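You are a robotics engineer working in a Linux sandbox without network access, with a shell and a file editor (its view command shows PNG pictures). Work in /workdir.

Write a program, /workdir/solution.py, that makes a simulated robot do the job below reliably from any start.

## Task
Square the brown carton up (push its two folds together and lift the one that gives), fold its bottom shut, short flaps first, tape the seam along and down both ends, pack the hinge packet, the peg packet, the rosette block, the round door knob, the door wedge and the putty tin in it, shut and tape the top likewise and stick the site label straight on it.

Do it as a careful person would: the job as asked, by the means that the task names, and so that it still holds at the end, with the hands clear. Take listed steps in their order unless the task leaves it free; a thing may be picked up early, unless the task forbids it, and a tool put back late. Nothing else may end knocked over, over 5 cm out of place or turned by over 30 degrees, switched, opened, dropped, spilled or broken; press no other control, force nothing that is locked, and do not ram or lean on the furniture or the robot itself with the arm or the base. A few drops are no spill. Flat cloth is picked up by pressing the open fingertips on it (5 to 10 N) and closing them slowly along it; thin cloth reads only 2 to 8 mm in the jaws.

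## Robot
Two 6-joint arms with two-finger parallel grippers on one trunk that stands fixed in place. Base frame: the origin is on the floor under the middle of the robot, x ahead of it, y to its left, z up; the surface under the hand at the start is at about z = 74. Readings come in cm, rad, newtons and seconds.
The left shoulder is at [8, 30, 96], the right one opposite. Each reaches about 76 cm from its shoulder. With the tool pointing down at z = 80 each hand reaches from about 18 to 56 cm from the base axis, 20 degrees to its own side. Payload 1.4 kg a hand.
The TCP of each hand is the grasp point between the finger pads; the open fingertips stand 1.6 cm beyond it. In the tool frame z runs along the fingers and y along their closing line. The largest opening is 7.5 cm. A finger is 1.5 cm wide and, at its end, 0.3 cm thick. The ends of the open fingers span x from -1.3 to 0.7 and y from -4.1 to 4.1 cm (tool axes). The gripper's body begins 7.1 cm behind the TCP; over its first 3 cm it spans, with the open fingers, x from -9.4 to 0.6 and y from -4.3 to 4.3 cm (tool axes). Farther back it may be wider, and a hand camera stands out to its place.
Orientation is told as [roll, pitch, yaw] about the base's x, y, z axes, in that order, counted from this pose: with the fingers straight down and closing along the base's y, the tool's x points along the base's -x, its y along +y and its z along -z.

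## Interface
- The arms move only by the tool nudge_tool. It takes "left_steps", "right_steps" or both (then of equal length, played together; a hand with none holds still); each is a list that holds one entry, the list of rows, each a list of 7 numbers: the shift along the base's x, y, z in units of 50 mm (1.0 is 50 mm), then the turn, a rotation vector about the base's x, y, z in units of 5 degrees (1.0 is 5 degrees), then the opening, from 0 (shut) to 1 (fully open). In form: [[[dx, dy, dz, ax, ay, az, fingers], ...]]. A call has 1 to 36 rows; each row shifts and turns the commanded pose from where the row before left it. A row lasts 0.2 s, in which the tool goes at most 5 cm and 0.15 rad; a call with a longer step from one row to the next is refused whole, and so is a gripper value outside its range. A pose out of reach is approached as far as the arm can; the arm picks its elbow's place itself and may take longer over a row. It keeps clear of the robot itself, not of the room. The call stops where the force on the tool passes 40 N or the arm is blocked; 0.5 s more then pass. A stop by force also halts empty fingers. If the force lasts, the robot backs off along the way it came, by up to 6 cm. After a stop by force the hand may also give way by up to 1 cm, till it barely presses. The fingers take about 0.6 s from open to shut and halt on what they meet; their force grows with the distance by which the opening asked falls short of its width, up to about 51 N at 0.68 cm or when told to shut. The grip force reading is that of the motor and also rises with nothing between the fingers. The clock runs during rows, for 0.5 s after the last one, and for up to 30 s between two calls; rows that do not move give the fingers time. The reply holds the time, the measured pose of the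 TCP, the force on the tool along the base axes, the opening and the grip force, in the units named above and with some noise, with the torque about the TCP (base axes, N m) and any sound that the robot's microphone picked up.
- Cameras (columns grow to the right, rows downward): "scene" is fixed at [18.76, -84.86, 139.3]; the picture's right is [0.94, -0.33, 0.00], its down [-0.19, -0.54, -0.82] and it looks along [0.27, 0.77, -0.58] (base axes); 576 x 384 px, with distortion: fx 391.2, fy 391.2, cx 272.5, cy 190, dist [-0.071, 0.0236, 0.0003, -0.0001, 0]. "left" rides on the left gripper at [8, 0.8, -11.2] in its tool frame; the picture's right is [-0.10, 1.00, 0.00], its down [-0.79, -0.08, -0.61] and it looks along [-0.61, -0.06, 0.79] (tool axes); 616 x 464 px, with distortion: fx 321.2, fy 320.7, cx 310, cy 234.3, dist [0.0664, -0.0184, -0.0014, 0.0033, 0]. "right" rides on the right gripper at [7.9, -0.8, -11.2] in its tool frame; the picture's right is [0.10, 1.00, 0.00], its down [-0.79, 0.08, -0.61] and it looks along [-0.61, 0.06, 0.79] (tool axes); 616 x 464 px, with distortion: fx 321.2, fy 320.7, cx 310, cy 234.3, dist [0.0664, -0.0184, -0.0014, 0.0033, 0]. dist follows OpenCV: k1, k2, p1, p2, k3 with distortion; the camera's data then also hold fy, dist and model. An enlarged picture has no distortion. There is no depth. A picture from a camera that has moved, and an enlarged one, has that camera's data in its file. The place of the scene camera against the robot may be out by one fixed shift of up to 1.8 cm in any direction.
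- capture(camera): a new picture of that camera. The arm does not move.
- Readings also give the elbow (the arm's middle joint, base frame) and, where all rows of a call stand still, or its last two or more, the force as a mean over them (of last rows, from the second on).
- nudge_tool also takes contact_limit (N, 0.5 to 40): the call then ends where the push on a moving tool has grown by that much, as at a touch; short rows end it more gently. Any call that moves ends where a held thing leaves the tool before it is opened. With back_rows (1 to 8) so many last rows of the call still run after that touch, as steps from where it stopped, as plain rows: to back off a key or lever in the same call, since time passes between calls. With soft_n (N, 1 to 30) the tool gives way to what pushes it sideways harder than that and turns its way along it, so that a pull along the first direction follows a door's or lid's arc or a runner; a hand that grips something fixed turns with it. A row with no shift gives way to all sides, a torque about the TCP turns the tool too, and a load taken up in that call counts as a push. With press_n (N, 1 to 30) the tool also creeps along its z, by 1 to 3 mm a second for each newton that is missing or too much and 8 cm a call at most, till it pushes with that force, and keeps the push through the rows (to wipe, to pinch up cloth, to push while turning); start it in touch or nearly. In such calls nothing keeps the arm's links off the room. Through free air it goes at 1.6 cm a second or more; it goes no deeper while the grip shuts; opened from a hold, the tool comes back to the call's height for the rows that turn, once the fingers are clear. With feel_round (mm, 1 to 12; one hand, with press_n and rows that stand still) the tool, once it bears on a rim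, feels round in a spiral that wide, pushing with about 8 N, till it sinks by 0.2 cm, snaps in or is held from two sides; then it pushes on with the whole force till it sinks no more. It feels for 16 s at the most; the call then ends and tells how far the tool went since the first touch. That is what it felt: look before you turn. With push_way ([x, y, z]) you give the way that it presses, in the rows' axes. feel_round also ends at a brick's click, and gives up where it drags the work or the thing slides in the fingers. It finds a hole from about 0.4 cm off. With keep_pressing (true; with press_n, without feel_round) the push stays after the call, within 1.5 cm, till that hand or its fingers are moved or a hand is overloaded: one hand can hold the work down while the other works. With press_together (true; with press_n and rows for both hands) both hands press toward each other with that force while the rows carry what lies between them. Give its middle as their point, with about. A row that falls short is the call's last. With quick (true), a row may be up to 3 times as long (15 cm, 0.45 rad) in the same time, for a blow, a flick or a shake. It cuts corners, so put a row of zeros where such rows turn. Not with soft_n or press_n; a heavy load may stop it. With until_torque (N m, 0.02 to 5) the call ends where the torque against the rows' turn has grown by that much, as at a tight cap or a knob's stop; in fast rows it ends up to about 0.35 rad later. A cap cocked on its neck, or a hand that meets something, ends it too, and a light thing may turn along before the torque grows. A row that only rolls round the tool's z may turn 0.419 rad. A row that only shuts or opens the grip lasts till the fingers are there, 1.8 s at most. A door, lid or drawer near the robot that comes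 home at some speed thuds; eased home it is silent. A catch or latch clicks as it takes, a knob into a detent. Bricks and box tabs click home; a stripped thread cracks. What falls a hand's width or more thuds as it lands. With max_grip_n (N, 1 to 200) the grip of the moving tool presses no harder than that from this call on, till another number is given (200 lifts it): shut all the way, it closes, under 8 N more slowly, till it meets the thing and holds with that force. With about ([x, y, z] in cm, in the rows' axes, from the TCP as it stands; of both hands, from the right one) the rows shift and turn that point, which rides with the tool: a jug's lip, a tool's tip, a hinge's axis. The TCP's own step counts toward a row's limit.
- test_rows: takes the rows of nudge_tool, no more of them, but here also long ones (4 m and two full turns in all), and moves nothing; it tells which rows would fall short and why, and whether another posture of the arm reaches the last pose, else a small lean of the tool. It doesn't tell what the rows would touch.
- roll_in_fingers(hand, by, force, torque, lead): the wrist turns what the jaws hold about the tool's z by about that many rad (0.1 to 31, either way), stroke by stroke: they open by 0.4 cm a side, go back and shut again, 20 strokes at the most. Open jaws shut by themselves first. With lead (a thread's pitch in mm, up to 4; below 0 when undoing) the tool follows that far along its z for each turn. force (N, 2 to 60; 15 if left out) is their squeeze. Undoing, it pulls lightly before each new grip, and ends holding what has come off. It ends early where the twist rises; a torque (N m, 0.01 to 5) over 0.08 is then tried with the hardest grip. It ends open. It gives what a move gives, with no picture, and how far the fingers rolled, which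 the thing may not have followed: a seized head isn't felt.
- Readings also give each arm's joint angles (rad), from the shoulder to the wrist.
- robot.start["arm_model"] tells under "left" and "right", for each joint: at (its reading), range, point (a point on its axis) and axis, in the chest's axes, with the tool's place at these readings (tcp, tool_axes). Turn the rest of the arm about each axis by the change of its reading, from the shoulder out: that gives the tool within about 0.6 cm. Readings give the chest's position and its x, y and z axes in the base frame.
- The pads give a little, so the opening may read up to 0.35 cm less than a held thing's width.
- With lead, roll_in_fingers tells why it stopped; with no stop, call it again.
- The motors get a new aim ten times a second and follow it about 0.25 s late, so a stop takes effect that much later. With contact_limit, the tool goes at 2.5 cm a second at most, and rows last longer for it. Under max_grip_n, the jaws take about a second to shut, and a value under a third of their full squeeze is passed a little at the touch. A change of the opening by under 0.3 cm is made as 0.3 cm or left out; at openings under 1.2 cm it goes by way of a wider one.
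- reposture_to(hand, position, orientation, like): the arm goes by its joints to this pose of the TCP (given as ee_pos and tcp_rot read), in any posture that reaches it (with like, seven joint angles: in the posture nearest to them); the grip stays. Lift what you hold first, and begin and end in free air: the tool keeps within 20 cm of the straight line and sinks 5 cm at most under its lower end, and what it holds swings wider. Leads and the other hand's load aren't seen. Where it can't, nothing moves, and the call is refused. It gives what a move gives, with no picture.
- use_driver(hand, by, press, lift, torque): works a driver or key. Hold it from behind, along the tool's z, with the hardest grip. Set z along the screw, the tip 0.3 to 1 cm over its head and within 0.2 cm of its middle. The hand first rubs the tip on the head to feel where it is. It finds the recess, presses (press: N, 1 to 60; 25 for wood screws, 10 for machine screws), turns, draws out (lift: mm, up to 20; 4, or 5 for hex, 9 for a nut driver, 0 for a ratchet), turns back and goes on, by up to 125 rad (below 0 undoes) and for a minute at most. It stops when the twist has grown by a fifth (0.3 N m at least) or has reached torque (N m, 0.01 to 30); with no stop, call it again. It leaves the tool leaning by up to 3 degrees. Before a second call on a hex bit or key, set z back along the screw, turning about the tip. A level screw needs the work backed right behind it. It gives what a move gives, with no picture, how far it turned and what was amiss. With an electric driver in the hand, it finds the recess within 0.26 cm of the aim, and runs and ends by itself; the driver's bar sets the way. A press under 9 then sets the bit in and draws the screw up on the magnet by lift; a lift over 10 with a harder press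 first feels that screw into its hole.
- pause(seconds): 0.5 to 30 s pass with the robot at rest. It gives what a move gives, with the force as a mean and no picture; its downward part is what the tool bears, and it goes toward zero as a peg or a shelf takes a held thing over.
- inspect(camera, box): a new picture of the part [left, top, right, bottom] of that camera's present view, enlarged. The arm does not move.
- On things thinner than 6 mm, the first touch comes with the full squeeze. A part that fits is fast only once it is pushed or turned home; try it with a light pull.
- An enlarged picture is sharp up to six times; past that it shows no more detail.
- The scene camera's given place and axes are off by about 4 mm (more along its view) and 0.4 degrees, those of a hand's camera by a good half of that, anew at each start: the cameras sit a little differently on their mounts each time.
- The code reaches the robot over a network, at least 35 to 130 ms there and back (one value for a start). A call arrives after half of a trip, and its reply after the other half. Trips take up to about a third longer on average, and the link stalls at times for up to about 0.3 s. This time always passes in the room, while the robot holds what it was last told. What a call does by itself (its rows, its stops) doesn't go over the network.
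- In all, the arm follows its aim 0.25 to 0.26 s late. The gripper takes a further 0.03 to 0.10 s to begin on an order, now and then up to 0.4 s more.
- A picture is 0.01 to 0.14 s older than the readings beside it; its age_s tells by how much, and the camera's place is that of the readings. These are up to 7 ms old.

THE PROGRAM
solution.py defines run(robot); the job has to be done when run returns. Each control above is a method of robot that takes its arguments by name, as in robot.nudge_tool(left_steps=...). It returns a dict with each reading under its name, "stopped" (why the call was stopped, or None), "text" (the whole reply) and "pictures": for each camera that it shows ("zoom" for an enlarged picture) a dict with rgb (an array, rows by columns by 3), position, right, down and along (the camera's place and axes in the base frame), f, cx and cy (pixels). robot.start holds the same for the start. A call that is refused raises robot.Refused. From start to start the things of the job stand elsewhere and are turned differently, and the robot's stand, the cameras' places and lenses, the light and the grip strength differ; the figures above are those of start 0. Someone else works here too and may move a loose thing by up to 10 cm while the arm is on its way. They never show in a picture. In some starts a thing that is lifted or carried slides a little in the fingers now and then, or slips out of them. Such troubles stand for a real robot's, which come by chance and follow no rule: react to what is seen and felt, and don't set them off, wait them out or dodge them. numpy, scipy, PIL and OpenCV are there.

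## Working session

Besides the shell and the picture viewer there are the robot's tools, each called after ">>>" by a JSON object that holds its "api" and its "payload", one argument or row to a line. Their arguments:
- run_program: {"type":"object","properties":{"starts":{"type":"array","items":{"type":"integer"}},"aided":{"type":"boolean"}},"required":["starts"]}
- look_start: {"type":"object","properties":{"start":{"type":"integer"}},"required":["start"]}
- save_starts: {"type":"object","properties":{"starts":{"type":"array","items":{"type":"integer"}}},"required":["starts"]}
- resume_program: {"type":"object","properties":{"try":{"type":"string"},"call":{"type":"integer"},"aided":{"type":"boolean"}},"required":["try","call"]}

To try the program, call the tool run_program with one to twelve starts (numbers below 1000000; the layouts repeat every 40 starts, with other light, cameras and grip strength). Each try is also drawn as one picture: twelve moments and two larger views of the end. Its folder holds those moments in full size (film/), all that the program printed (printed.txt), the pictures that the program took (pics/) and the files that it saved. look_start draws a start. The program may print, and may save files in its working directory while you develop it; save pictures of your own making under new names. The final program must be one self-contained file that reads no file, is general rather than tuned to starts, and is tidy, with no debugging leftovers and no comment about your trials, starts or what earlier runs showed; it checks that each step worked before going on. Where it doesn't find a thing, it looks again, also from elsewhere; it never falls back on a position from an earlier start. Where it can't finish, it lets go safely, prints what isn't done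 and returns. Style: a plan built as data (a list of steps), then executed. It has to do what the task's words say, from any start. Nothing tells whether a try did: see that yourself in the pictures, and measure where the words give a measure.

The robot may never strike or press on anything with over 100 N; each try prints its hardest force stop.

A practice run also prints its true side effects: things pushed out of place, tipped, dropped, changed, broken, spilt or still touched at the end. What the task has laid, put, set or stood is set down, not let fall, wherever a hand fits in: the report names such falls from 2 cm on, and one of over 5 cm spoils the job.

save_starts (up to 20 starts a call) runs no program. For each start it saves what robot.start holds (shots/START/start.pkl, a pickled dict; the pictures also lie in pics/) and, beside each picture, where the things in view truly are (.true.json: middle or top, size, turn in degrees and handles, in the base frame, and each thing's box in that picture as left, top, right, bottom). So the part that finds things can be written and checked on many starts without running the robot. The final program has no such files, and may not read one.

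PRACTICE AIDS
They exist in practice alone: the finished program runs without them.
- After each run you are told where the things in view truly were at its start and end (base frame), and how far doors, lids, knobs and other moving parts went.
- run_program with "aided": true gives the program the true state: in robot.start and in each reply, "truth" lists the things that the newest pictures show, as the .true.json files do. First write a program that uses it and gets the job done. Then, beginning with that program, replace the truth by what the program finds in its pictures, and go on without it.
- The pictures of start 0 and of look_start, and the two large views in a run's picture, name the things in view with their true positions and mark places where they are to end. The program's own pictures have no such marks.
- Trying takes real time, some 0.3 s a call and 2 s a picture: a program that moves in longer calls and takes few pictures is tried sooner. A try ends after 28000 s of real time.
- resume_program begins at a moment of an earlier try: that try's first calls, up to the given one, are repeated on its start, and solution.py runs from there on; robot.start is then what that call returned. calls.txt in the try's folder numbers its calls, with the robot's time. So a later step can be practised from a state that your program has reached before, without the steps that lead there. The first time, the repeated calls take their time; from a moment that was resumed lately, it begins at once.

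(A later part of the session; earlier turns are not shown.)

```bash
cd /workdir && cat src/g_tape.py
```

```text
# ---------------------------------------------------------------- the tape gun

ROLLER, HANDLE, ROLL = vec(14.15, -5.05, 0), vec(-7, -1.7, 0.1), vec(3.4, 0.8, 0)
REVERSED = rpy(0, 0, 180)
GUN = np.array([(u, -1.7, 0, 1.9) for u in (-13.8, -11, -8, -5)]
               + [(*(ROLL + 2.8 * turn(Z, angle) @ X), 3.0) for angle in range(0, 360, 60)]
               + [(10, -3, 0, 2.9), (14.15, -5, 1.5, 1.4), (14.15, -5, -1.5, 1.4)])


def hold_of(gun, grip, up=0.0):
    return gun.centre + gun.axes @ HANDLE + up * Z, gun.axes @ grip


def carrying_grip(home):
    """The fingers point the farther ahead, the farther away the gun belongs."""
    return rpy(0, np.interp(home.centre[0], [40, 52], [-12, -35]), 0)


def taping_place(bot):
    """A little to the right of the work place, as far as the feeder leaves room for the gun."""
    places = [bot.known['work place'] + y * Y for y in (-5, -4, -3, -2, -1)]
    return max(places, key=lambda place: min(4.0, bot.things['feeder'].distance(place + vec(0, -17.6, 9))))


def parking_place(bot):
    """A free place where the gun lies across the right arm, so that the hand can take it either way round."""
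    place = taping_place(bot)
    flat = bot.things['carton'].block()
    fixed = [bot.things['feeder'], Thing((30, 34, 27), place + 2 * Y)]
    lying = fixed + [Thing(flat.size + vec(0, 4, 0), middle, yaw) for middle, yaw in ((flat.centre, flat.yaw), (squaring_place(bot), flat.yaw / 2))]
    lying += [Thing((16, 12, 8), squaring_place(bot) - turn(Z, yaw) @ vec(3, 24, 0), yaw) for yaw in (flat.yaw, flat.yaw / 2)]
    choices = []
    for radius in range(18, 49, 2):
        for bearing in range(-80, 40, 4):
            for across in (-110, -100, -90, -80, -70, 70, 80, 90, 100, 110):
                axes = turn(Z, bearing + across)
                gun = Thing(SIZES['gun'], vec(6, -30, 0) + turn(Z, bearing) @ X * radius - axes @ HANDLE, bearing + across, name='gun')
                spheres = moved(GUN, gun.centre, axes)
                on_table = min(spheres[4:, 0].min() - bot.known['edges'][0], spheres[4:, 1].min() - bot.known['edges'][1])
                choices.append((min(room(spheres, lying), on_table + 1, 5.0), gun))
    best = (-np.inf, None)
    for free, gun in sorted(choices, key=lambda c: (-c[0], norm(c[1].centre - bot.things['gun'].centre))):
        if free <= best[0]:
            break
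        poses = [hold_of(gun, grip, up) for grip in (carrying_grip(bot.things['gun']), REVERSED) for up in (0, 8)]
        hands = [PLATFORM, fixed[0], Thing((17.4, 24.4, 19.2), place)]
        if reach('right', poses) > 0.08:
            free = min(free, *(1 + room(body('right', joints('right', *pose)[0], 5)[:-3], hands) for pose in poses))
            best = max(best, (free, gun), key=lambda choice: choice[0])
    require(best[0] > -1, 'there is no room to lay the tape gun by')
    note('park', best[0], best[1].centre, best[1].yaw)
    return best[1]


def hold_gun(bot, shift, axes):
    arm, bot.known['gun in hand'] = bot.right, (shift, axes)
    arm.held, arm.load, arm.point = moved(GUN, shift, axes), (4.2, shift + axes @ X), shift + axes @ ROLLER


def take_gun(bot, grip):
    def plan():
        p, R = hold_of(bot.things['gun'], grip)
        return dict(right=(p - 5 * R[:, 2] + 2 * Z, R, 1)), p, R

    find(bot, 'gun', hands=['right'])
    _, p, R = approach(bot, 'gun', plan)
    gun, arm = bot.things['gun'], bot.right
    bot.known['target'] = 'gun'
    bot.go('right', (p - 3.5 * R[:, 2], R, 0.8), settle=1)
    bot.go('right', (p,), step=1, settle=1)
    bot.go('right', (None, None, 0), rest=4)
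    require(1.5 < arm.opening < 2.9, 'the handle of the tape gun is not in the fingers')
    p, R = arm.pose()
    shift, axes = R.T @ (gun.centre - p), grip.T
    shift[1] = -(axes @ HANDLE)[1]
    hold_gun(bot, shift, axes)
    del bot.things['gun']
    spy_gun(bot, 'taken')
    bot.go('right', (arm.aim[0] + 9 * Z,), step=2)


def gun_pose(bot, point, at, axes):
    """The tool pose that brings a point of the held gun to a place, with the gun's axes as given."""
    shift, held = bot.known['gun in hand']
    R = axes @ held.T
    return at - axes @ point - R @ shift, R


def lay_gun(bot, gun):
    arm = bot.right
    p, R = gun_pose(bot, NONE, gun.centre, gun.axes)
    travel(bot, right=(p + 9 * Z, R, 0))
    bot.go('right', (p + 3 * Z,), settle=1)
    spy_gun(bot, 'over')
    bot.go('right', (p,), step=0.6, rest=1)
    arm.held, arm.load, arm.point = np.zeros((0, 4)), (0.0, NONE), 1.2 * Z
    bot.go('right', (None, None, 0.7), rest=3)
    bot.go('right', (p - 5 * R[:, 2] + 2 * Z,))
    bot.things['gun'] = gun
    spy_gun(bot, 'laid')


def park_gun(bot):
    bot.known['home of the gun'], bot.known['parking place'] = bot.things['gun'], parking_place(bot)
    take_gun(bot, carrying_grip(bot.things['gun']))
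    lay_gun(bot, bot.known['parking place'])


def make_room_for_gun(bot):
    """Slides the carton to the left as far as the gun and the hand that holds it need."""
    home, box = bot.known['home of the gun'], find(bot, 'carton')
    hand = body('right', joints('right', *hold_of(home, carrying_grip(home)))[0], 5.5)
    spheres = np.vstack([hand, moved(GUN, home.centre, home.axes)])
    shift = next(y for y in range(30) if room(spheres, [box.but(place=box.place + y * Y).block()]) > 3.5)
    if shift:
        swivel(bot, LONG, 0, box.yaw + 90, 0, box.place + (shift + 1) * Y)


def return_gun(bot):
    home = bot.known['home of the gun']
    take_gun(bot, carrying_grip(home))
    lay_gun(bot, home)
    gun = find(bot, 'gun', hands=['right'])
    require(norm(gun.centre - home.centre) < 4 and abs(wrap(gun.yaw - home.yaw)) < 20, 'the tape gun is not back in its place')


def hold_down(bot):
    """The left hand presses on both long flaps, near the left end of the seam."""
    box = bot.things['carton']
    R = end_on(box.axes[:, 1], 40)
    p = tip(box.centre + 8.5 * box.axes[:, 1] + (WALL + CARD) * Z, R)
    travel(bot, left=(p + 4 * Z, R, 0.65))
    bot.go('left', (p + Z,), (p,), (None, None, None, -16 * Z), step=1)


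def rolling(bot, y, z, lean, push=NONE):
    """The waypoint with the gun's roller so far along the seam from its middle, and so high over it."""
    box = bot.things['carton']
    along = box.axes[:, 1]
    u, v = along * sin(lean) - Z * cos(lean), -along * cos(lean) - Z * sin(lean)
    at = box.centre + y * along + (WALL + CARD + z) * Z
    return *gun_pose(bot, ROLLER, at, np.column_stack([u, v, np.cross(u, v)])), 0, push


def roller_at(bot):
    """How far beside the seam, along it from its middle and over it the readings put the roller."""
    box, (p, R) = bot.things['carton'], bot.right.pose()
    return (p + R @ bot.right.point - box.centre) @ box.axes - (WALL + CARD) * Z


def sight_roller(bot):
    """The left camera sees the roller over the carton's edge; that tells how the gun has shifted in the other hand."""
    def picture(middle, down, across):
        return tones(view.sample(view.rgb, middle + steps[:, None, None] * down + steps[:, None] * across)) - view.table

    def best_match(like, pattern):
        match = cv2.matchTemplate(np.float32(like), np.float32(pattern), cv2.TM_CCORR) / pattern.size
        return match.max(), *np.unravel_index(match.argmax(), match.shape)

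    view, (p, R), (shift, axes), box = bot.look('left'), bot.right.pose(), bot.known['gun in hand'], bot.things['carton']
    steps = np.arange(-60, 61) / 10
    top = picture(box.centre + (WALL + CARD) * Z - LONG * box.axes[:, 1], -Z, box.axes[:, 0])[30:, np.abs(np.abs(steps) - 3.7) < 0.8]
    plain = 2 * (norm((top - np.median(top[60:70], (0, 1))) * [0.3, 1, 1]) < 0.12).mean(1, keepdims=True) - 1
    sharp, edge, _ = best_match(plain[:70], np.repeat([[-1], [1]], 8, 0))
    orange = likeness(picture(p + R @ bot.right.point, R @ axes[:, 0], R @ axes[:, 2]), 'orange')
    orange = cv2.morphologyEx(orange, cv2.MORPH_CLOSE, np.ones((15, 1)))
    match, row, column = best_match(orange, np.pad(np.ones((25, 47)), ((0, 8), (8, 8)), constant_values=-1))
    lower, aside = (steps[row + 14] - 1.1 * steps[edge + 38]) * (sharp > 0.5), steps[column + 31]
    note('   sight', match, sharp, steps[edge + 38], lower, aside); spy_gun(bot, 'sight'); note(roller_at(bot))
    if match > 0.4:
        F = turn(axes[:, 1], -np.degrees(aside / (ROLLER - HANDLE)[0]))
        hold_gun(bot, F @ shift + lower * axes[:, 0], F @ axes)


def start_tape(bot, aside):
    """Rolls up the right end wall, over the edge and on to the middle of the seam. True if the tape has stuck."""
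    across, along, _ = bot.things['carton'].axes.T

    def roll(*stages, **options):
        ways = [rolling(bot, *stage) for stage in stages]
        bot.go('right', *[(p + aside * across, *rest) for p, *rest in ways], **options)
        spy_gun(bot, 'roll'); note(roller_at(bot))
        return roller_at(bot)

    bot.heard = ''
    roll((-15, -6.6, 8), step=1.5, settle=2)
    roll((-13.4, -6.6, 8), (-13.4, -6.6, 8, 6 * along), step=0.5, rest=1)
    roll((-13.4, -3, 8, 6 * along), (-13.4, -2.2, 8, 3 * along), (-13.7, -1.4, 8), step=0.6)
    if 'rip' in bot.heard:
        roll((-13.6, 2, 5), (-11.2, 2.4, 0), step=0.8, settle=1)
        roll((-11.2, 1.2, 0), (-11.2, 1.2, 0, -8 * Z), step=0.4, rest=1)
        bot.heard = ''
        if abs(roll((-1, 1.2, 0, along - 8 * Z), step=0.8)[1] + 1) < 3 and 'rip' in bot.heard:
            return True
    _, y, z = roller_at(bot)
    roll((y, z, 5), (y - 2, z + 0.5, 5), (y - 2.5, 4, 5), (-16, 4, 8), step=1)
    return False


def lay_tape(bot):
    """Rolls a strip up the right end wall and along the whole seam; the left hand makes way once the tape holds."""
    along = bot.things['carton'].axes[:, 1]
    travel(bot, right=rolling(bot, -16, 4, 8)[:3])
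    for aside in (0, 0, -1.5, 1.5):
        bot.go('right', rolling(bot, -15.5, 3.2, 8), settle=1)
        require(bot.right.opening > 1.5, 'the tape gun has slipped from the fingers')
        sight_roller(bot)
        if start_tape(bot, aside):
            break
    else:
        raise Trouble('the tape does not stick')
    p, R = bot.left.aim
    bot.go('left', (None, None, None, NONE), (p + 3 * Z,), step=1)
    bot.go('left', (p + 5 * Z + 10 * along,), *swing('left', (p + 5 * Z + 10 * along, R), posture('left', ASIDE), 3), step=4.5)
    stages = (10.5, 1.2, 5, along - 8 * Z), (11.7, 1.2, 8, along - 6 * Z), (13, 1.4, 10)
    bot.go('right', *[rolling(bot, *stage) for stage in stages], step=1)
    spy_gun(bot, 'end')


def cut_tape(bot):
    """Lowers the roller beyond the far edge till the blade behind it meets the tape."""
    for y, lean in ((14.6, 10), (15.6, 20), (14.2, 25)):
        for z in np.arange(-0.8, -5, -0.8):
            if not bot.heard.endswith('snap'):
                bot.go('right', *[rolling(bot, y, 1.5, lean)] * int(z > -1), rolling(bot, y, z, lean), step=0.6, rest=1)
                spy_gun(bot, 'cut')
        cut = bot.heard.endswith('snap')
        bot.go('right', rolling(bot, y, 2, lean), step=1)
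        if cut:
            return bot.go('right', rolling(bot, 15, 5, 5), rolling(bot, -12, 7, 0), step=4)
    raise Trouble('the tape is not cut')


def taped(bot, views, points, across):
    """The share of the points on the carton at which some picture shows tape, which is less blue than the card beside it."""
    found = np.zeros(len(points), bool)
    for view in views:
        spots = np.array([points + aside * across for aside in (-6, -0.4, 0.4, 6)])
        shown = (view.sample(view.free, spots) > 250).all(0)
        shown &= first_hit(view.eye, points, bot.things['carton'].shape()[0]) > 0.985
        blue = tones(view.sample(view.rgb, spots))[..., 2]
        found |= shown & (blue[[1, 2]].max(0) < blue[[0, 3]].mean(0) - 0.15)
        note('   tape', view.camera, np.where(shown, (blue[[1, 2]].max(0) - blue[[0, 3]].mean(0)) * 100, 99).round().astype(int))
    return found.mean()


def lay_gun_by(bot):
    """Lays the gun down and looks whether the strip runs up the right end and along the seam."""
    lay_gun(bot, bot.known['parking place'])
    bot.things['carton'] = bot.things['carton'].but(upper=[90] * 4)
    box = find(bot, 'carton')
    views, (across, along, _) = bot.known['last views'], box.axes.T
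    top = box.centre + (WALL + CARD) * Z
    end = top - (LONG + CARD) * along
    require(taped(bot, views, line(end - Z, end - 4 * Z, 6), across) > 0.8, 'the tape is not down the end of the carton')
    require(taped(bot, views, line(end + along, top + 9 * along, 20), across) > 0.9, 'the tape is not along the seam')
```

```bash
cd /workdir && cat src/h_pack.py src/i_label.py
```

```text
# ---------------------------------------------------------------- packing

# Where each thing goes, across and along the carton, and what it lies on. The short flaps must be able to dip in.
SLOTS = {'hinge packet': (-3.1, 0.8, None), 'peg packet': (3.1, 1.6, None),
         'rosette block': (-2.9, -7.5, None), 'door wedge': (3.3, -7.9, None),
         'round door knob': (3.1, -0.6, 'peg packet'), 'putty tin': (-3.1, -0.8, 'hinge packet')}
BOTTOM_LAYER = [name for name, slot in SLOTS.items() if not slot[2]]
AFTER = {'peg packet': ['door wedge'], 'round door knob': BOTTOM_LAYER, 'putty tin': BOTTOM_LAYER}


def holding(thing, grip, up=0.0, twist=0.0):
    """The tool pose for a grip (turn against the thing, lean, how far short of its middle) on a thing."""
    yaw, lean, short = grip
    F = turn(Z, thing.yaw + yaw + twist)
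    R = F @ rpy(0, -lean)
    pads = level(thing.centre, thing.foot + up + 0.5 + 1.0 * cos(lean) + 0.7 * sin(abs(lean))) - short * F @ X
    return pads - 0.6 * R[:, 2], R


def grips(thing):
    """All grips across a thing, those nearest to its middle first."""
    period, spare = min(TURNS[thing.name], 180) or 15, (thing.size[0] / 2 - 1.3) * bool(TURNS[thing.name])
    found = []
    for yaw in range(0, 360, period):
        heavy = 1.4 * cos(yaw) * (thing.name == 'door wedge')
        found += [(abs(short - heavy) + abs(lean - 20) / 15, (yaw, lean, short)) for lean in range(0, 51, 5)
                  for short in np.arange(-4, 5) * 0.65 if abs(short) <= spare and abs(short - heavy) < 2.7]
    return [grip for _, grip in sorted(found)]


def free_grip(bot, thing, grip, twist=0.0, spare=0.5):
    """Whether the open hand can come down on a thing, with room to spare."""
    blocks = blocks_of(bot, thing.name)
    poses = [holding(thing, grip, up, twist) for up in (0, 6)]
    return reach('left', poses) > spare / 8 and all(clearance(bot, 'left', pose, 7.5, blocks) > spare for pose in poses)


def way_in(box, name, grip):
    """The poses by which the hand lowers a thing into its slot, leaning a little away from the nearer wall.

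    A slot at the end wall is reached by sliding the thing up to it.
    """
    across, along, under = SLOTS[name]
    foot = TABLE + 2 * CARD + (ITEMS[under][2] if under else 0)
    slot = Thing(ITEMS[name], box.place + box.axes @ vec(across, along, 0), box.yaw - 90 - grip[0], foot, name)
    p, R = holding(slot, grip)
    rise, tilt, way = TABLE + 21 - foot, -9 if across > 0 else 6, []
    spare = max(0, 1.6 - along - LONG + slot.size[0] / 2)
    for up in (*line(rise, 2.8, 7), *[0.4] * bool(spare), 0):
        inward, tilted = (np.interp(up, [2, 9, rise], values) for values in ([0, across - 1.5, across - 1], [tilt, -10, -22]))
        way.append((p + box.axes @ vec(-inward, spare * bool(up), up), turn(box.axes[:, 1], tilted) @ R))
    return way, slot


def walls_of(box):
    u, v = line(0, 1, 24)[:, None, None], line(0, 1, 11)[:, None]
    return balls(np.vstack([(a + (b - a) * u + (d - a) * v).reshape(-1, 3) for a, b, _, d in box.panels()[:8]]), CARD / 2)


def packing_grips(box, thing):
    """The grips with which the hand fits into the open carton, down to the thing's slot."""
    walls = walls_of(box)

    @cache
    def room_for(lean, short):
        way = way_in(box, thing.name, (0, lean, short))[0]
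        hands = [body('left', joints('left', *pose)[0], thing.size[1] + 0.9) for pose in way]
        return min(20 * reach('left', way), *(gap(hand, walls) for hand in hands)) if hands[-1][36, 1] < box.place[1] + LONG else -9

    enough = min(0.45, max(room_for(*grip[1:]) for grip in grips(thing)) - 0.2)
    return [grip for grip in grips(thing) if room_for(*grip[1:]) > enough]


def require_hold(bot, name):
    require(abs(bot.left.opening - ITEMS[name][1] + 0.15) < 0.6, f'the {name} is not in the fingers')


def take(bot, name, grip, twist=0.0):
    """Grips a thing with the left hand and lifts it."""
    def plan():
        thing = bot.things[name]
        require(free_grip(bot, thing, grip, twist, 0.05), f'the {name} cannot be taken as it lies now')
        return dict(left=(*holding(thing, grip, 6, twist), 1)), thing

    _, thing = approach(bot, name, plan)
    bot.known['target'] = name
    bot.go('left', holding(thing, grip, 3, twist), settle=2)
    bot.go('left', holding(thing, grip, 0, twist), step=1, settle=1)
    show(bot, 'low', ['left'])
    bot.go('left', (None, None, 0), rest=4)
    spy_item(bot, name, 'shut', thing)
    require_hold(bot, name)
    p, R = holding(thing, grip)
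    ends = [(thing.centre + thing.axes @ X * end * (thing.size[0] - thing.size[1]) / 2 - p) @ R for end in (-1, 1)]
    bot.left.held = balls(ends, thing.size[1] / 2)
    del bot.things[name]
    bot.go('left', holding(thing, grip, 6, twist), step=2)
    require_hold(bot, name)


def release(bot, name):
    require_hold(bot, name)
    bot.left.held = np.zeros((0, 4))
    bot.go('left', (None, None, (ITEMS[name][1] + 0.9) / 7.5), rest=3)


def set_by(bot, name, grip, twist):
    """Moves a thing to the nearest place that is out of the way and from which it can be packed."""
    thing, (front, _, left) = bot.things[name], bot.known['edges']
    box = Carton(bot.known['work place'], 0, lower=[90] * 4)
    wanted, blocks = packing_grips(box, thing), blocks_of(bot, name) + [work_room(bot)]
    places = [Thing(thing.size, vec(6, 30, 0) + turn(Z, bearing) @ X * radius, bearing + angle - grip[0], name=name)
              for radius in range(24, 52, 2) for bearing in range(-10, 61, 5) for angle in (0, 30, -30)]
    places = [place for place in places if place.centre[0] > front + 5 and place.centre[1] < left - 7]
    places.sort(key=lambda place: norm(place.centre - thing.centre) - 10 * min(7.5, room(balls([place.centre], 0), blocks)))
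    for place in places:
        if free_grip(bot, place, grip, spare=1.0) and any(free_grip(bot, place, later, spare=1.1) for later in wanted[:12]):
            break
    else:
        raise Trouble(f'there is no room to set the {name} by')
    note('set by', name, grip, twist, place.centre, place.yaw)
    take(bot, name, grip, twist)
    travel(bot, left=(*holding(place, grip, 6), 0))
    bot.go('left', holding(place, grip, 2), settle=2)
    bot.go('left', holding(place, grip, 0.1), step=0.6, rest=1)
    spy_item(bot, name, 'down', place)
    release(bot, name)
    bot.things[name] = place
    bot.go('left', holding(place, grip, 6))
    spy_item(bot, name, 'set', place)


def work_room(bot):
    return Thing((34, 40, 20), bot.known['work place'])


def put_in(bot, name, grip):
    """Takes a thing and sets it down in its slot."""
    def plan():
        way = way_in(bot.things['carton'], name, grip)[0]
        return dict(left=(*way[0], 0), right=(*bot.right.aim, 1)), way

    note('put in', name, grip)
    take(bot, name, grip)
    _, way = approach(bot, 'carton', plan)
    require_hold(bot, name)
    bot.go('left', *way[:7], step=2, settle=2)
    spy_item(bot, name, 'above', way_in(bot.things['carton'], name, grip)[1])
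    bot.go('left', *way[7:], step=0.6, rest=1)
    spy_item(bot, name, 'down', way_in(bot.things['carton'], name, grip)[1]); show(bot, 'down', ['left'])
    release(bot, name)
    bot.go('left', (way[-1][0] + 2.5 * Z,), *way[5::-1], step=2)
    spy_item(bot, name, 'in', way_in(bot.things['carton'], name, grip)[1]); spy(bot, 'in')


def any_grip(bot, thing):
    """A grip and a twist against it with which the thing can be taken at all, if there is one."""
    return next(((grip, twist) for twist in (0, 15, -15, 25, -25) for grip in grips(thing) if free_grip(bot, thing, grip, twist)), None)


def drag(bot, name):
    """Draws a thing that is too far off for a grip toward the arm, with two fingertips pressed on its top."""
    def plan():
        thing, blocks = bot.things[name], blocks_of(bot, name)
        bearing = heading(thing.centre - vec(6, 30, 0))
        top = thing.centre + 0.6 * turn(Z, bearing) @ X - 1.4 * thing.axes[:, 0] * (name == 'door wedge')
        top[2] = TABLE + min(thing.size[2], 2.2) + 0.8 * (thing.size[2] > 3)
        R = first_in_reach('left', [rpy(0, -lean, bearing) for lean in range(20, 75, 5)], lambda R: [(tip(top + up * Z, R), R) for up in (0, 5)])
        shift = max((-10 * turn(Z, bearing + aside) @ X for aside in (0, 20, -20, 40, -40, 60, -60)),
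                    key=lambda shift: min(6.5, room(balls(thing.centre + line(0.3 * shift, shift, 6), 0), blocks)))
        return dict(left=(tip(top + 5 * Z, R), R, 1)), tip(top, R), shift

    _, p, shift = approach(bot, name, plan)
    bot.known['target'] = name
    bot.go('left', (p + 2 * Z, None, 0.25), settle=1)
    bot.go('left', (p,), (p, None, None, -4 * Z), (p + shift,), step=0.8, rest=1)
    bot.go('left', (None, None, None, NONE), (p + shift + 5 * Z,), step=1.5)
    bot.things[name] = bot.things[name].varied([*shift[:2], 0])
    find(bot, name, hands=['left'])


def bring_nearer(bot, things):
    """Makes one of the things easier to take: sets it by, or drags the nearest one where none can be gripped."""
    for thing in things:
        grip = any_grip(bot, thing)
        if grip:
            return set_by(bot, thing.name, *grip)
    drag(bot, things[0].name)


def clear_work_place(bot):
    """Sets by what lies where the carton is to be made up."""
    for name in [*ITEMS] * 2:
        if work_room(bot).distance(bot.things[name].centre) < 0:
            bring_nearer(bot, [bot.things[name]])


def pack_one(bot):
    """Packs the nearest thing whose turn it is. Where none can be taken as it lies, one is first brought nearer."""
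    for _ in range(8):
        waiting = [bot.things[name] for name in ITEMS if name in bot.things]
        due = [thing for thing in waiting if not any(name in bot.things for name in AFTER.get(thing.name, ()))]
        due.sort(key=lambda thing: norm(thing.centre - vec(6, 30, TABLE)))
        for thing in due:
            for grip in packing_grips(bot.things['carton'], thing):
                if free_grip(bot, thing, grip):
                    return put_in(bot, thing.name, grip)
        bring_nearer(bot, due)
    raise Trouble('the things cannot be brought within reach')


# ---------------------------------------------------------------- the label

class Label:
    """The label, running from one end along a heading; it slopes down by an angle, and by its curl more at the far end."""

    def __init__(self, end, yaw, slope=0.0, curl=0.0):
        self.end, self.yaw, self.slope, self.curl = end, yaw, slope, curl
        angles = slope + curl * vec(0, 0.55, 0.85, 1)[:, None]
        self.spine = end + np.cumsum([NONE, *(2.85 * (cos(angles) * (turn(Z, yaw) @ X) - sin(angles) * Z))], 0)
        self.centre = self.spine[2]

    def varied(self, change):
        end = self.end + vec(*change[:2], 0) + change[4] / 10 * unit(self.spine[1] - self.end)
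        return Label(end, self.yaw + change[2], self.slope + change[3], self.curl)

    def shape(self):
        left, right = (self.spine + side * turn(Z, self.yaw) @ Y for side in (3.8, -3.8))
        rim = np.vstack([left, right[::-1]])
        return np.stack([left[:-1], left[1:], right[1:], right[:-1]], 1), np.stack([rim, np.roll(rim, -1, 0)], 1), np.array(['white'] * 4)


def label_grip(yaw, tilt, aside):
    """Tool axes for holding the end of a label that runs along a heading, with that end bent up by the tilt."""
    F = turn(Z, yaw) @ turn(Y, tilt)
    return frame(F @ vec(cos(aside), sin(aside), 0), F @ Z)


def lower_tip(p, R, opening):
    """The waypoint with the tip of the lower finger at p."""
    return tip(p + opening / 2 * R[:, 1], R), R, opening / 7.5


def held_label(tips, yaw, tilt):
    return Label(tips - 1.8 * turn(Z, yaw) @ turn(Y, tilt) @ X, yaw, tilt, 18)


def take_label(bot):
    """Slips a finger under the end of the label that stands out from the feeder, pinches it and peels the label off."""
    def stages(tilt, aside):
        feeder = bot.things['feeder']
        ahead, R = feeder.axes[:, 0], label_grip(feeder.yaw, tilt, aside)
        end = level(feeder.centre - 6.7 * ahead, TABLE + 7.5)
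        below = (1.5 * sin(tilt) + 0.5 * cos(tilt)) * Z
        offsets = -1.5 * ahead - below, 1.5 * cos(tilt) * ahead - below, 1.5 * ahead + 0.2 * Z
        return [lower_tip(end + offset, R, 2.6 / cos(tilt)) for offset in offsets]

    def merit(grip):
        return min(1.0, *(clearance(bot, 'right', (p, R), 7.5 * opening, blocks_of(bot, 'feeder')) for p, R, opening in stages(*grip)))

    feeder = find(bot, 'feeder', hands=['right'])
    tilt, aside = max([(tilt, aside) for tilt in range(25, 70, 5) for aside in (0, 15)], key=merit)
    way, ahead = stages(tilt, aside), feeder.axes[:, 0]
    p, R, opening = way[-1]
    travel(bot, right=(way[0][0] + 4 * Z, R, opening))
    bot.known['target'] = 'feeder'
    bot.go('right', way[0], step=1.5, settle=2)
    spy_label(bot, 'before')
    bot.go('right', *way[1:], step=0.5, rest=1)
    spy_label(bot, 'under')
    bot.go('right', *[(p - 3.75 * opening * share * R[:, 1], R, opening * (1 - share)) for share in (0.25, 0.5, 0.75, 1)], rest=3)
    spy_label(bot, 'pinched')
    p = bot.right.aim[0]
    bot.go('right', (p + 3.6 * ahead + 7.7 * Z,), (p + 3.6 * ahead + 14 * Z,), step=0.8)
    spy_label(bot, 'off')
    rim = held_label(p + 1.6 * R[:, 2], feeder.yaw, tilt).shape()[1][:, 0]
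    bot.right.held, bot.known['label grip'] = balls((rim - p) @ R, 1.5), aside


def sight_label(bot, expected, spread):
    """Fits the label and the carton to the same pictures, from the left end; returns both."""
    views = []
    for slope, distance in ((48, 32), (58, 30), (40, 36)):
        travel(bot, left=(*eyeing(expected.centre, expected.yaw - 180, slope, distance), 1))
        views.append(bot.look('left'))
        label, merit = fit(expected, views, spread)
        box, shown = fit(bot.things['carton'], views, [1, 1, 3], [label])
        note('   label', merit, merit.parts, (label.end - expected.end).round(1), label.yaw - expected.yaw, label.slope - expected.slope, '| box', shown, shown.parts, box.place - bot.things['carton'].place, box.yaw - bot.things['carton'].yaw)
        if merit > 0:
            return label, box if shown > 0 else bot.things['carton']
    raise Trouble('the label is not where it should be')


def over_label(label, distance, opening, up, push=0.0):
    """The waypoint with the left fingertips over a flat label, so far from its right end."""
    along = turn(Z, label.yaw) @ X
    R = end_on(along, 25)
    return tip(label.end + distance * along + up * Z, R), R, opening / 7.5, -push * Z


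def dab(bot, label, distances, opening):
    """Presses the label down spot by spot: fingertips do not slide on it."""
    travel(bot, left=over_label(label, distances[0], opening, 3)[:3])
    bot.go('left', *[over_label(label, distance, opening, up, push) for distance in distances
                     for up, push in ((1.4, 0), (0, 0), (0, 10), (0, 10), (0, 0), (1.4, 0))], step=1.4)


def label_place(box):
    return Label(box.centre + (WALL + CARD) * Z - box.axes @ vec(3.9, 5.7, 0), box.yaw + 90)


def lay_label(bot):
    """Lays the label on the near half of the top, free end first. The left fingers hold it while the right ones
    draw off its glue."""
    goal = label_place(find(bot, 'carton', hands=['left']))
    R, label = label_grip(goal.yaw, 35, bot.known['label grip']), held_label(NONE, goal.yaw, 35)
    travel(bot, right=(tip(goal.spine[-1] - label.spine[-1] + 2.8 * Z, R), R, 0))
    bot.go('right', bot.right.aim, settle=2)
    tips = bot.right.tips()
    label, box = sight_label(bot, held_label(tips, goal.yaw, 35), [1, 0.3, 5, 4, 10])
    spy_label(bot, 'hover')
    goal = label_place(box)
    F, along = turn(Z, goal.yaw - label.yaw), box.axes[:, 1]
    R, start = F @ R, goal.spine[-1] + F @ (tips - label.spine[-1])
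    bot.go('right', (tip(start + 1.8 * Z, R), R), settle=2)
    spy_label(bot, 'over')
    foot = level(start, goal.end[2]) + (goal.spine[-1] - start) @ along * along
    angles = line(np.degrees(np.arcsin(unit(start - foot)[2])), 4, 6)
    way = [foot + norm(start - foot) * (sin(angle) * Z - cos(angle) * along) for angle in angles]
    bot.go('right', *[(tip(p, R),) for p in way], step=0.5, rest=1)
    spy_label(bot, 'laid')
    dab(bot, goal, (10.2, 8.5, 6.8, 5), 5.5)
    bot.go('left', over_label(goal, 5, 5.5, 0), over_label(goal, 5, 5.5, 0, 12), step=1)
    bot.go('right', lower_tip(way[-1], R, 1.4), rest=3)
    bot.go('right', lower_tip(way[-1] - 5 * along, R, 1.4), step=0.5)
    spy_label(bot, 'drawn')
    bot.right.held, bot.known['label'] = np.zeros((0, 4)), goal
    bot.move([over_label(goal, 5, 5.5, 0), over_label(goal, 5, 5.5, 3)], [lower_tip(way[-1] - 9 * along + 6 * Z, R, 1.4)], step=1.5)


def press_label(bot):
    """Presses the whole label down, then looks whether it lies flat and straight on the top."""
    label, _ = sight_label(bot, bot.known['label'], [1.5, 1.5, 5])
    dab(bot, label, (10.7, 3.5, 2.1, 0.7), 5.5)
    dab(bot, label, line(0.7, 10.7, 7), 1.8)
    spy_label(bot, 'done')
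    label, box = sight_label(bot, label, [1, 1, 4])
    require(abs(wrap(label.yaw - box.yaw - 90)) < 6, 'the label is not straight')
    require(box.block().distance(label.shape()[1][:, 0]).max() < 0.3, 'the label is not wholly on the carton')
```

```bash
cd /workdir && cat dev/truth.py dev/dry.py dev/ed.py; cat dev/s.sh dev/l.sh dev/t.sh dev/d.sh; tail -32 src/b_calib.py
```

```text
# ================================================================ DEV: truth stand-ins
def true_carton(P, like):
    return true_carton_(P.fresh, like) or true_carton_(P.truth, like)
def true_carton_(T, like):
    """Carton from the truth, labelled like the expected one."""
    T = {tuple(n.split()[2:]): t for n, t in T.items() if n.startswith('brown carton') and 'inside' not in n}
    sk = [t['now'] if 'back' not in n else 180 - t['now'] for n, t in T.items() if n[-1:] == ('wall',)]
    skew = (np.mean(sk) if sk else like.skew + 90) - 90
    names = ('left', 'right', 'front', 'back')
    ang = lambda end: [T[(w, end, 'flap')]['now'] if (w, end, 'flap') in T else np.nan for w in names]
    c = Carton((0, 0), 0, 0, skew, np.nan_to_num(ang('bottom')), np.nan_to_num(ang('top')))
    own = c.own_panels().mean(1)
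    keys = [('left', 'wall'), ('right', 'wall'), (), ('back', 'wall')] + [(w, e, 'flap') for e in ('bottom', 'top') for w in names]
    use = [i for i, k in enumerate(keys) if k in T]
    if len(use) < 3: return None
    A, B = own[use], np.array([T[keys[i]]['centre'] for i in use])
    C = Rotation.align_vectors(B - B.mean(0), A - A.mean(0))[0].as_matrix(); m = B.mean(0) - C @ A.mean(0)
    best = None
    for F, order in ((np.eye(3), [0, 1, 2, 3]), (np.diag([-1., -1, 1]), [1, 0, 3, 2]), (np.diag([-1., 1, -1]), [0, 1, 3, 2]), (np.diag([1., -1, -1]), [1, 0, 2, 3])):
        fit = np.trace(like.axes.T @ C @ F)
        if best is None or fit > best[0]: best = (fit, F, order)
    _, F, order = best; C = C @ F; flip = F[2, 2] < 0
    up, lo = [np.array(ang(e))[order] for e in (('top', 'bottom') if flip else ('bottom', 'top'))]
    out = Carton(m, heading(C[:, 1]) - 90, like.pitch, -skew if flip else skew, np.where(np.isnan(up), like.upper, up), np.where(np.isnan(lo), like.lower, lo))
    out.yaw = wrap(out.yaw)
    return out, m[2] - out.centre[2], np.degrees(norm(rotvec(out.axes.T @ C)))
def tell(c, dz=0, tilt=0):
    return f'xy={c.place[:2].round(1)} yaw={c.yaw:.0f} skew={c.skew:.0f} up={c.upper.round().astype(int)} lo={c.lower.round().astype(int)}' + (f' DZ={dz:.1f} TILT={tilt:.0f}' if abs(dz) > .3 or tilt > 2.5 else '')
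def spy(bot, tag, hands=()):
    if DRY: return
    r = true_carton(bot.robot, bot.things['carton']) if bot.robot.truth else None
    note(f'   <{tag}> t={bot.robot.t:.0f}', tell(to_robot(bot, r[0]), *r[1:]) if r else '', 'op', bot.left.opening, bot.right.opening)
    if hands: show(bot, tag, hands)
ALIAS = {'gun': 'blue tape gun', 'feeder': 'site label'}
def true_thing(T, name):
    t = T.get(ALIAS.get(name, name))
    if not t: return None
    p = vec(*t['centre'])
    if name == 'feeder': return Thing(SIZES[name], p + turn(Z, t['yaw'] + 90) @ X, t['yaw'] + 90, name=name)
    return Thing(SIZES[name], p, t['yaw'], t['foot_top_z'][0], name=name)
def to_robot(bot, t):
    tf = bot.known.get('tf', NONE); F = turn(Z, tf[2])
    if isinstance(t, Carton): return t.but(place=F @ t.place + vec(*tf[:2], 0), yaw=t.yaw + tf[2])
    return Thing(t.size, F @ t.centre + vec(*tf[:2], 0), t.yaw + tf[2], t.foot, t.name)
def seen(bot, name, thing, merit, views=()):
    for v in views: v.expect, v.found, v.name = bot.things[name], thing, name
    s, P = '', bot.robot
    if name == 'carton':
        r = true_carton(P, thing) if P.truth else None
        if not r and 'brown carton' in P.truth and not views:
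            c = P.truth['brown carton']; r = Carton(vec(*c['centre']) + 8.5 * turn(Z, c['yaw']) @ X, c['yaw'] + 90, -90, -88), 0, 0
        if r and 'tf' not in bot.known:
            d = wrap(thing.yaw - r[0].yaw); bot.known['tf'] = np.r_[(thing.place - turn(Z, d) @ r[0].place)[:2], d]; note('tf', bot.known['tf'], 'edges', np.round(bot.known['edges']))
        if r:
            t = to_robot(bot, r[0]); s = f' | err {(thing.place - t.place)[:2].round(1)} {wrap(thing.yaw - t.yaw):.0f} sk {thing.skew - t.skew:.0f} fl {(thing.upper - t.upper).round().astype(int)} lo {t.lower.round().astype(int)}' + (f' DZ={r[1]:.1f} TILT={r[2]:.0f}' if abs(r[1]) > .3 or r[2] > 2.5 else '')
        return note(f'   seen {tell(thing).split(" lo=")[0]} m={merit:.2f}{getattr(merit, "parts", "")}{s}')
    t = true_thing(P.truth, name)
    if t:
        t = to_robot(bot, t); e = thing.centre - t.centre; a = wrap(thing.yaw - t.yaw, TURNS.get(name, 360) or 1e-3); s = f' | err {e[:2].round(1)} {a:.0f}'
        if not views and norm(e) < 1 and abs(a) < 5 and merit > 0.03: return
    elif not views and merit > 0.03: return
    note(f'   seen {name} {thing.centre[:2].round(1)} {thing.yaw:.0f} m={merit:.2f}{getattr(merit, "parts", "")}{s}')
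def spy_gun(bot, tag):
    if DRY or 'blue tape gun' not in bot.robot.truth: return
    g = bot.robot.truth['blue tape gun']; tf = bot.known['tf']; M = lambda p: turn(Z, tf[2]) @ vec(*p) + vec(*tf[:2], 0); c = M(g['centre']); fresh = '' if 'blue tape gun' in bot.robot.fresh else 'STALE'
    if 'gun' in bot.things: return note(f'   <{tag}>', fresh, 'off', (c - bot.things['gun'].centre).round(1), 'yaw', wrap(g['yaw'] + tf[2] - bot.things['gun'].yaw), 'tilt', g['tilt'])
    p, R = bot.right.pose(); shift, axes = bot.known['gun in hand']; G = R @ axes; o = p + R @ shift
    d = M(g['handles'][0]) - c; r = np.cross(unit(G @ vec(-9.3, -1.74, 0)), unit(d)); true = c + spin(r) @ G @ ROLLER
    t = true_carton(bot.robot, bot.things['carton']); box = to_robot(bot, t[0]); top = level(box.centre, bot.things['carton'].centre[2]) + (WALL + CARD) * Z
    note(f'   <{tag}> t={bot.robot.t:.0f}', fresh, 'centre err', (G.T @ (c - o)).round(1), 'rot', np.degrees(G.T @ r).round(), *(('roller', (box.axes.T @ (true - top)).round(1), 'P', bot.right.felt().round(), tell(to_robot(bot, t[0]), *t[1:])) if G[2, 0] < -.7 else ()))
def spy_item(bot, name, tag, want):
    P = bot.robot
    if DRY or name not in P.truth: return
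    t = to_robot(bot, true_thing(P.truth, name)); F = want.axes if TURNS[name] else np.eye(3)
    note(f'   <{tag}> t={P.t:.0f}', name[:5], '' if name in P.fresh else 'STALE', 'err', ((t.centre - want.centre) @ np.eye(3))[:2].round(1), 'dz', t.foot - want.foot, 'yaw', round(wrap(t.yaw - want.yaw, TURNS[name] or 1e-3)), 'tilt', P.truth[name].get('tilt'), 'op', bot.left.opening)
def spy_label(bot, tag, box=None):
    if DRY: return
    P = bot.robot
    if not P.truth: return
    p, R = bot.right.pose(); c = P.capture(camera='scene')['pictures']['scene']; d = p - vec(*c['position']); z = d @ vec(*c['along'])
    u, v = c['cx'] + c['f'] * (d @ vec(*c['right'])) / z, c['cy'] + c['f'] * (d @ vec(*c['down'])) / z; w = 14 * c['f'] / z
    try: P.inspect(camera='scene', box=[int(max(0, u - w)), int(max(0, v - w * .7)), int(min(575, u + w)), int(min(383, v + w * .7))])
    except Exception as e: note(e)
    P.capture(camera='right'); t = P.truth.get('site label'); tf = bot.known.get('tf', NONE)
    note(f'   <{tag}> t={P.t:.0f} tips', bot.right.tips().round(1), 'op', bot.right.opening, *(((turn(Z, tf[2]) @ vec(*t['centre']) + vec(*tf[:2], 0)).round(1), 'yaw', t['yaw'] + 90 + tf[2], 'tilt', t['tilt'], t['foot_top_z'], t['size'], '' if 'site label' in P.fresh else 'STALE') if t else ()))
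"""dry run: python3 dev/dry.py exp.py layouts... -> reach margins and gaps per step"""
import sys,glob,pickle,json,os,numpy as np
os.makedirs('/workdir/tmp/dry',exist_ok=True); exp=os.path.abspath(sys.argv[1]); os.chdir('/workdir/tmp/dry')
W=[]
def DRY(b,hand,p,R=None,opening=None):
    if hand is None:
        if W:
            m=min(W,key=lambda w:w[0]); g=min(W,key=lambda w:w[1]); c=min(W,key=lambda w:w[2][0]); out=[]
            if m[0]<-.005: out.append(f'margin {m[0]:.2f} {m[3][0]} {m[4].round()} q={np.degrees(m[5]).round()} L{m[6]}')
            if g[1]<0.5: out.append(f'arms {g[1]:.1f} L{g[6]}')
            if c[2][0]<0.7: out.append(f'{c[2][1]} {c[2][0]:.1f} {c[3][0]} {c[4].round()} L{c[6]}')
            if out: print(f'  {K} {p}:',' | '.join(out))
        W.clear(); b.known['target']=None; return
    q,mg=joints(hand,p,R); B=body(hand,q,7.5*opening); AT[hand]=B; o='left' if hand=='right' else 'right'
    H=np.vstack([B,moved(b.arm[hand].held,p,R)]); f=sys._getframe()
    while f.f_code.co_name in('DRY','solve','move','go','both'): f=f.f_back
    cl=[(room(B[:-3],[PLATFORM]),'platform')]+[(room(H,[t.block()]),n) for n,t in b.things.items() if n!='carton' and not (n==b.known.get('target'))]
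    W.append((mg,gap(B,AT[o]) if o in AT else 9,min(cl),hand,p,q,f'{f.f_code.co_name}:{f.f_lineno-f.f_code.co_firstlineno}'+(f'<{f.f_back.f_code.co_name}' if f.f_code.co_name=='travel' else '')))
AT={}
exec(''.join(open(f).read() for f in sorted(glob.glob('/workdir/src/*.py'))+['/workdir/dev/aid.py','/workdir/dev/truth.py',exp]))
class Fake:
    Refused=Exception
    def __init__(s,k):
        s.start=pickle.load(open(f'/workdir/shots/{k}/start.pkl','rb')); s.r={k:v for k,v in s.start.items() if k!='pictures'}; s.r.update(text='',stopped=None); T={}
        for c in('scene','left','right'):
            for t in json.load(open(f'/workdir/shots/{k}/pics/000_{c}.true.json'))['things']: T[t['name']]=t
        for d in sorted(glob.glob(f'/workdir/runs/*_start{k}/views.pkl'))[:1]:
            for v in pickle.load(open(d,'rb'))['views'][:22]: T.update({n:t for n,t in v['truth'].items() if n not in T})
        if 'label feeder' not in T:
            l=T['site label']; T['label feeder']=dict(l,name='label feeder',centre=vec(*l['centre'])+2.6*turn(Z,l['yaw']+90)@X)
        if 'blue tape gun' not in T: T['blue tape gun']=dict(name='blue tape gun',centre=[T['brown carton']['centre'][0]+3,T['brown carton']['centre'][1]-39,76.9],yaw=0,foot_top_z=[74])
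        s.start['truth']=list(T.values()); s.pose={h:read_pose(s.r,h) for h in HANDS}
    def nudge_tool(s,**k):
        for h in HANDS:
            for row in k.get(h+'_steps',[[]])[0]:
                p,R=s.pose[h]; s.pose[h]=(p+5*vec(*row[:3]),spin(np.radians(5*vec(*row[3:6])))@R); s.r[h+'_opening']=max(row[6]*7.5,.27)
            s.r[h+'_ee_pos']=s.pose[h][0]; s.r[h+'_tcp_rot']=Rotation.from_matrix(s.pose[h][1]@DOWN).as_euler('xyz')
        s.r['t']+=.5+.2*max(len(k.get(h+'_steps',[[]])[0]) for h in HANDS); return dict(s.r)
    def pause(s,seconds): s.r['t']+=seconds; return dict(s.r)
_n=note
def note(*a):
    pass
def calibrate(b): to_posture(b,REST)
def require(c,m):
    if not c and any(w in m for w in ('free way','no room','reach','drag')): print('  ',K,'REQ',m,sys._getframe(1).f_lineno,sys._getframe(3).f_code.co_name,sys._getframe(3).f_lineno)
def refit(b,*a): b.known['last views']=[]; return True
def sight_roller(b): pass
def sight_label(b,e,s): return e,b.things['carton']
def taped(*a): return 1
def roller_at(b):
    box,(p,R)=b.things['carton'],b.right.aim; r=(p+R@b.right.point-box.centre)@box.axes-(WALL+CARD)*Z; b.heard='rip'
    return r+3*Y*(0<r[2]<2 and r[1]<-13)
def take_stock(bot):
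    T=bot.robot.truth; c=T['brown carton']
    bot.things['carton']=Carton(vec(*c['centre'])+8.5*turn(Z,c['yaw'])@X,c['yaw']+90,-90,-88)
    for n in SIZES:
        t=true_thing(T,n)
        if t: bot.things[n]=t
    e=[25,36,35,23,23.5,24,28.5,18,31,35,25,29,21,24,23.5,24,29,21,21,23][K]; r={5:-51,2:-53,7:-50,9:-50}.get(K,-58)
    bot.known['edges']=(e,r,r+124); bot.known['work place']=vec(np.clip(e+9,39,45),0,TABLE)
DevBot.look=lambda *a,**k:None
Arm.pose=lambda s:getattr(s,'aim',None) or chain(s.hand,s.angles())[:2]
Bot.settle=lambda *a:None
for K in (map(int,sys.argv[2:]) if sys.argv[2:] else range(20)):
    AT.clear(); W.clear(); f=Fake(K); run(f)
print('t',round(f.r['t']))
def sub(f,*pairs):
    f='/workdir/'+f; s=open(f).read()
    for a,b in zip(pairs[::2],pairs[1::2]):
        assert s.count(a)==1,(f,a,s.count(a)); s=s.replace(a,b)
    open(f,'w').write(s)
def redo(f,name,text):
    """replace a top-level def"""
    import re
    f='/workdir/'+f; s=open(f).read(); m=re.search(r'^(def|class) '+name+r'\b.*?(?=^\S|\Z)',s,re.S|re.M); assert m,name
    tail=s[m.end():]; open(f,'w').write(s[:m.start()]+text.strip('\n')+('\n\n\n' if tail else '\n')+tail)
#!/bin/bash
cd /workdir/runs; n=${1:-$(ls | tail -1 | cut -c1-3)}; for d in ${n}_*; do echo "$d $(grep '^==' $d/log.txt | tail -1) $(grep -h 'FAILED\|RETRY' $d/log.txt | cut -c1-200)"; done
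#!/bin/bash
# dev/l.sh [run number] [from pattern] : logs of the last run
cd /workdir/runs; n=${1:-$(ls | tail -1 | cut -c1-3)}; for d in ${n}_*; do echo "#### $d"; if [ -n "$2" ]; then sed -n "/$2/,\$p" $d/log.txt; else cat $d/log.txt; fi | grep -v '^   !! t=[0-9]* heard: rip || *$' | cut -c1-${W:-230}; done
#!/bin/bash
# compact tape log
cd /workdir/runs; n=${1:-$(ls | tail -1 | cut -c1-3)}; for d in ${n}_start${2:-*}; do echo "#### $d"; sed -n '/take_gun/,$p' $d/log.txt | grep -v "seen gun\|<swivel\|<taken\|<over\|<laid\|<cut\|== .*take_gun" | sed 's/ skew=.*//; s/t=.*roller/r/; s/ P \[.*//; s/   !! t=[0-9]* heard://; s/ || $//' | cut -c1-130 | awk '/^\[ ?-?[0-9]/{printf " read %s",$0; next}/^ (rip|snap)/{printf "%s",$0; next}{printf "\n%s",$0}' | tr -s ' '; done
#!/bin/bash
cd /workdir; (python3 dev/dry.py dev/x2.py ${1:-0 1 2 3 4 5 6 7 8} > tmp/d1.txt 2>&1 & python3 dev/dry.py dev/x2.py ${2:-9 11 12 13 14 15 16 17 18} > tmp/d2.txt 2>&1; wait); cat tmp/d1.txt tmp/d2.txt | grep -E "^ +[0-9]+ |FAILED|Error" | cut -c1-170 | uniq | sort -k2,2 -s | awk '{c[$2]++; if (c[$2]<=18) print}' | head -${N:-70}
          (25, 35, 85, 70, 125, -65), (-20, 25, 60, 75, 85, -90), (20, 20, 75, 75, 75, -70),
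          (25, -15, 120, 55, 80, -95), (-20, -5, 125, 40, 90, -45), (-40, 10, 80, 65, 85, -25), (-45, -5, 95, 82, 90, -45)]
REST = (-25, -15, 115, 65, 90, -20)
ASIDE = (-50, -15, 115, 65, 90, -20)


def posture(hand, degrees):
    return chain(hand, np.radians(degrees))[:2]


def to_posture(bot, degrees, opening=1.0):
    bot.both(lambda h: [(*pose, opening) for pose in swing(h, bot.arm[h].aim, posture(h, degrees), 3)],
             step=4.5, turn_step=0.14, rest=1)


def calibrate(bot):
    """Looks over the table from many postures and finds from the pictures what the readings are off by."""
    views = []
    to_posture(bot, REST)
    for degrees in SURVEY:
        to_posture(bot, degrees)
        views += [bot.look(h) for h in HANDS]
    found, agreeing = adjust(views)
    require(agreeing > 150, 'the pictures of the table do not fit together')
    for arm, (offset, mount) in zip(bot.arm.values(), found):
        own = [view for view in views if view.camera == arm.hand]
        arm.offset, arm.mount, arm.table = offset, mount, table_tones(own)
        arm.aim = arm.pose()
        for view in own:
            view.table = arm.table
    bot.known['survey'] = views
    to_posture(bot, REST)
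```

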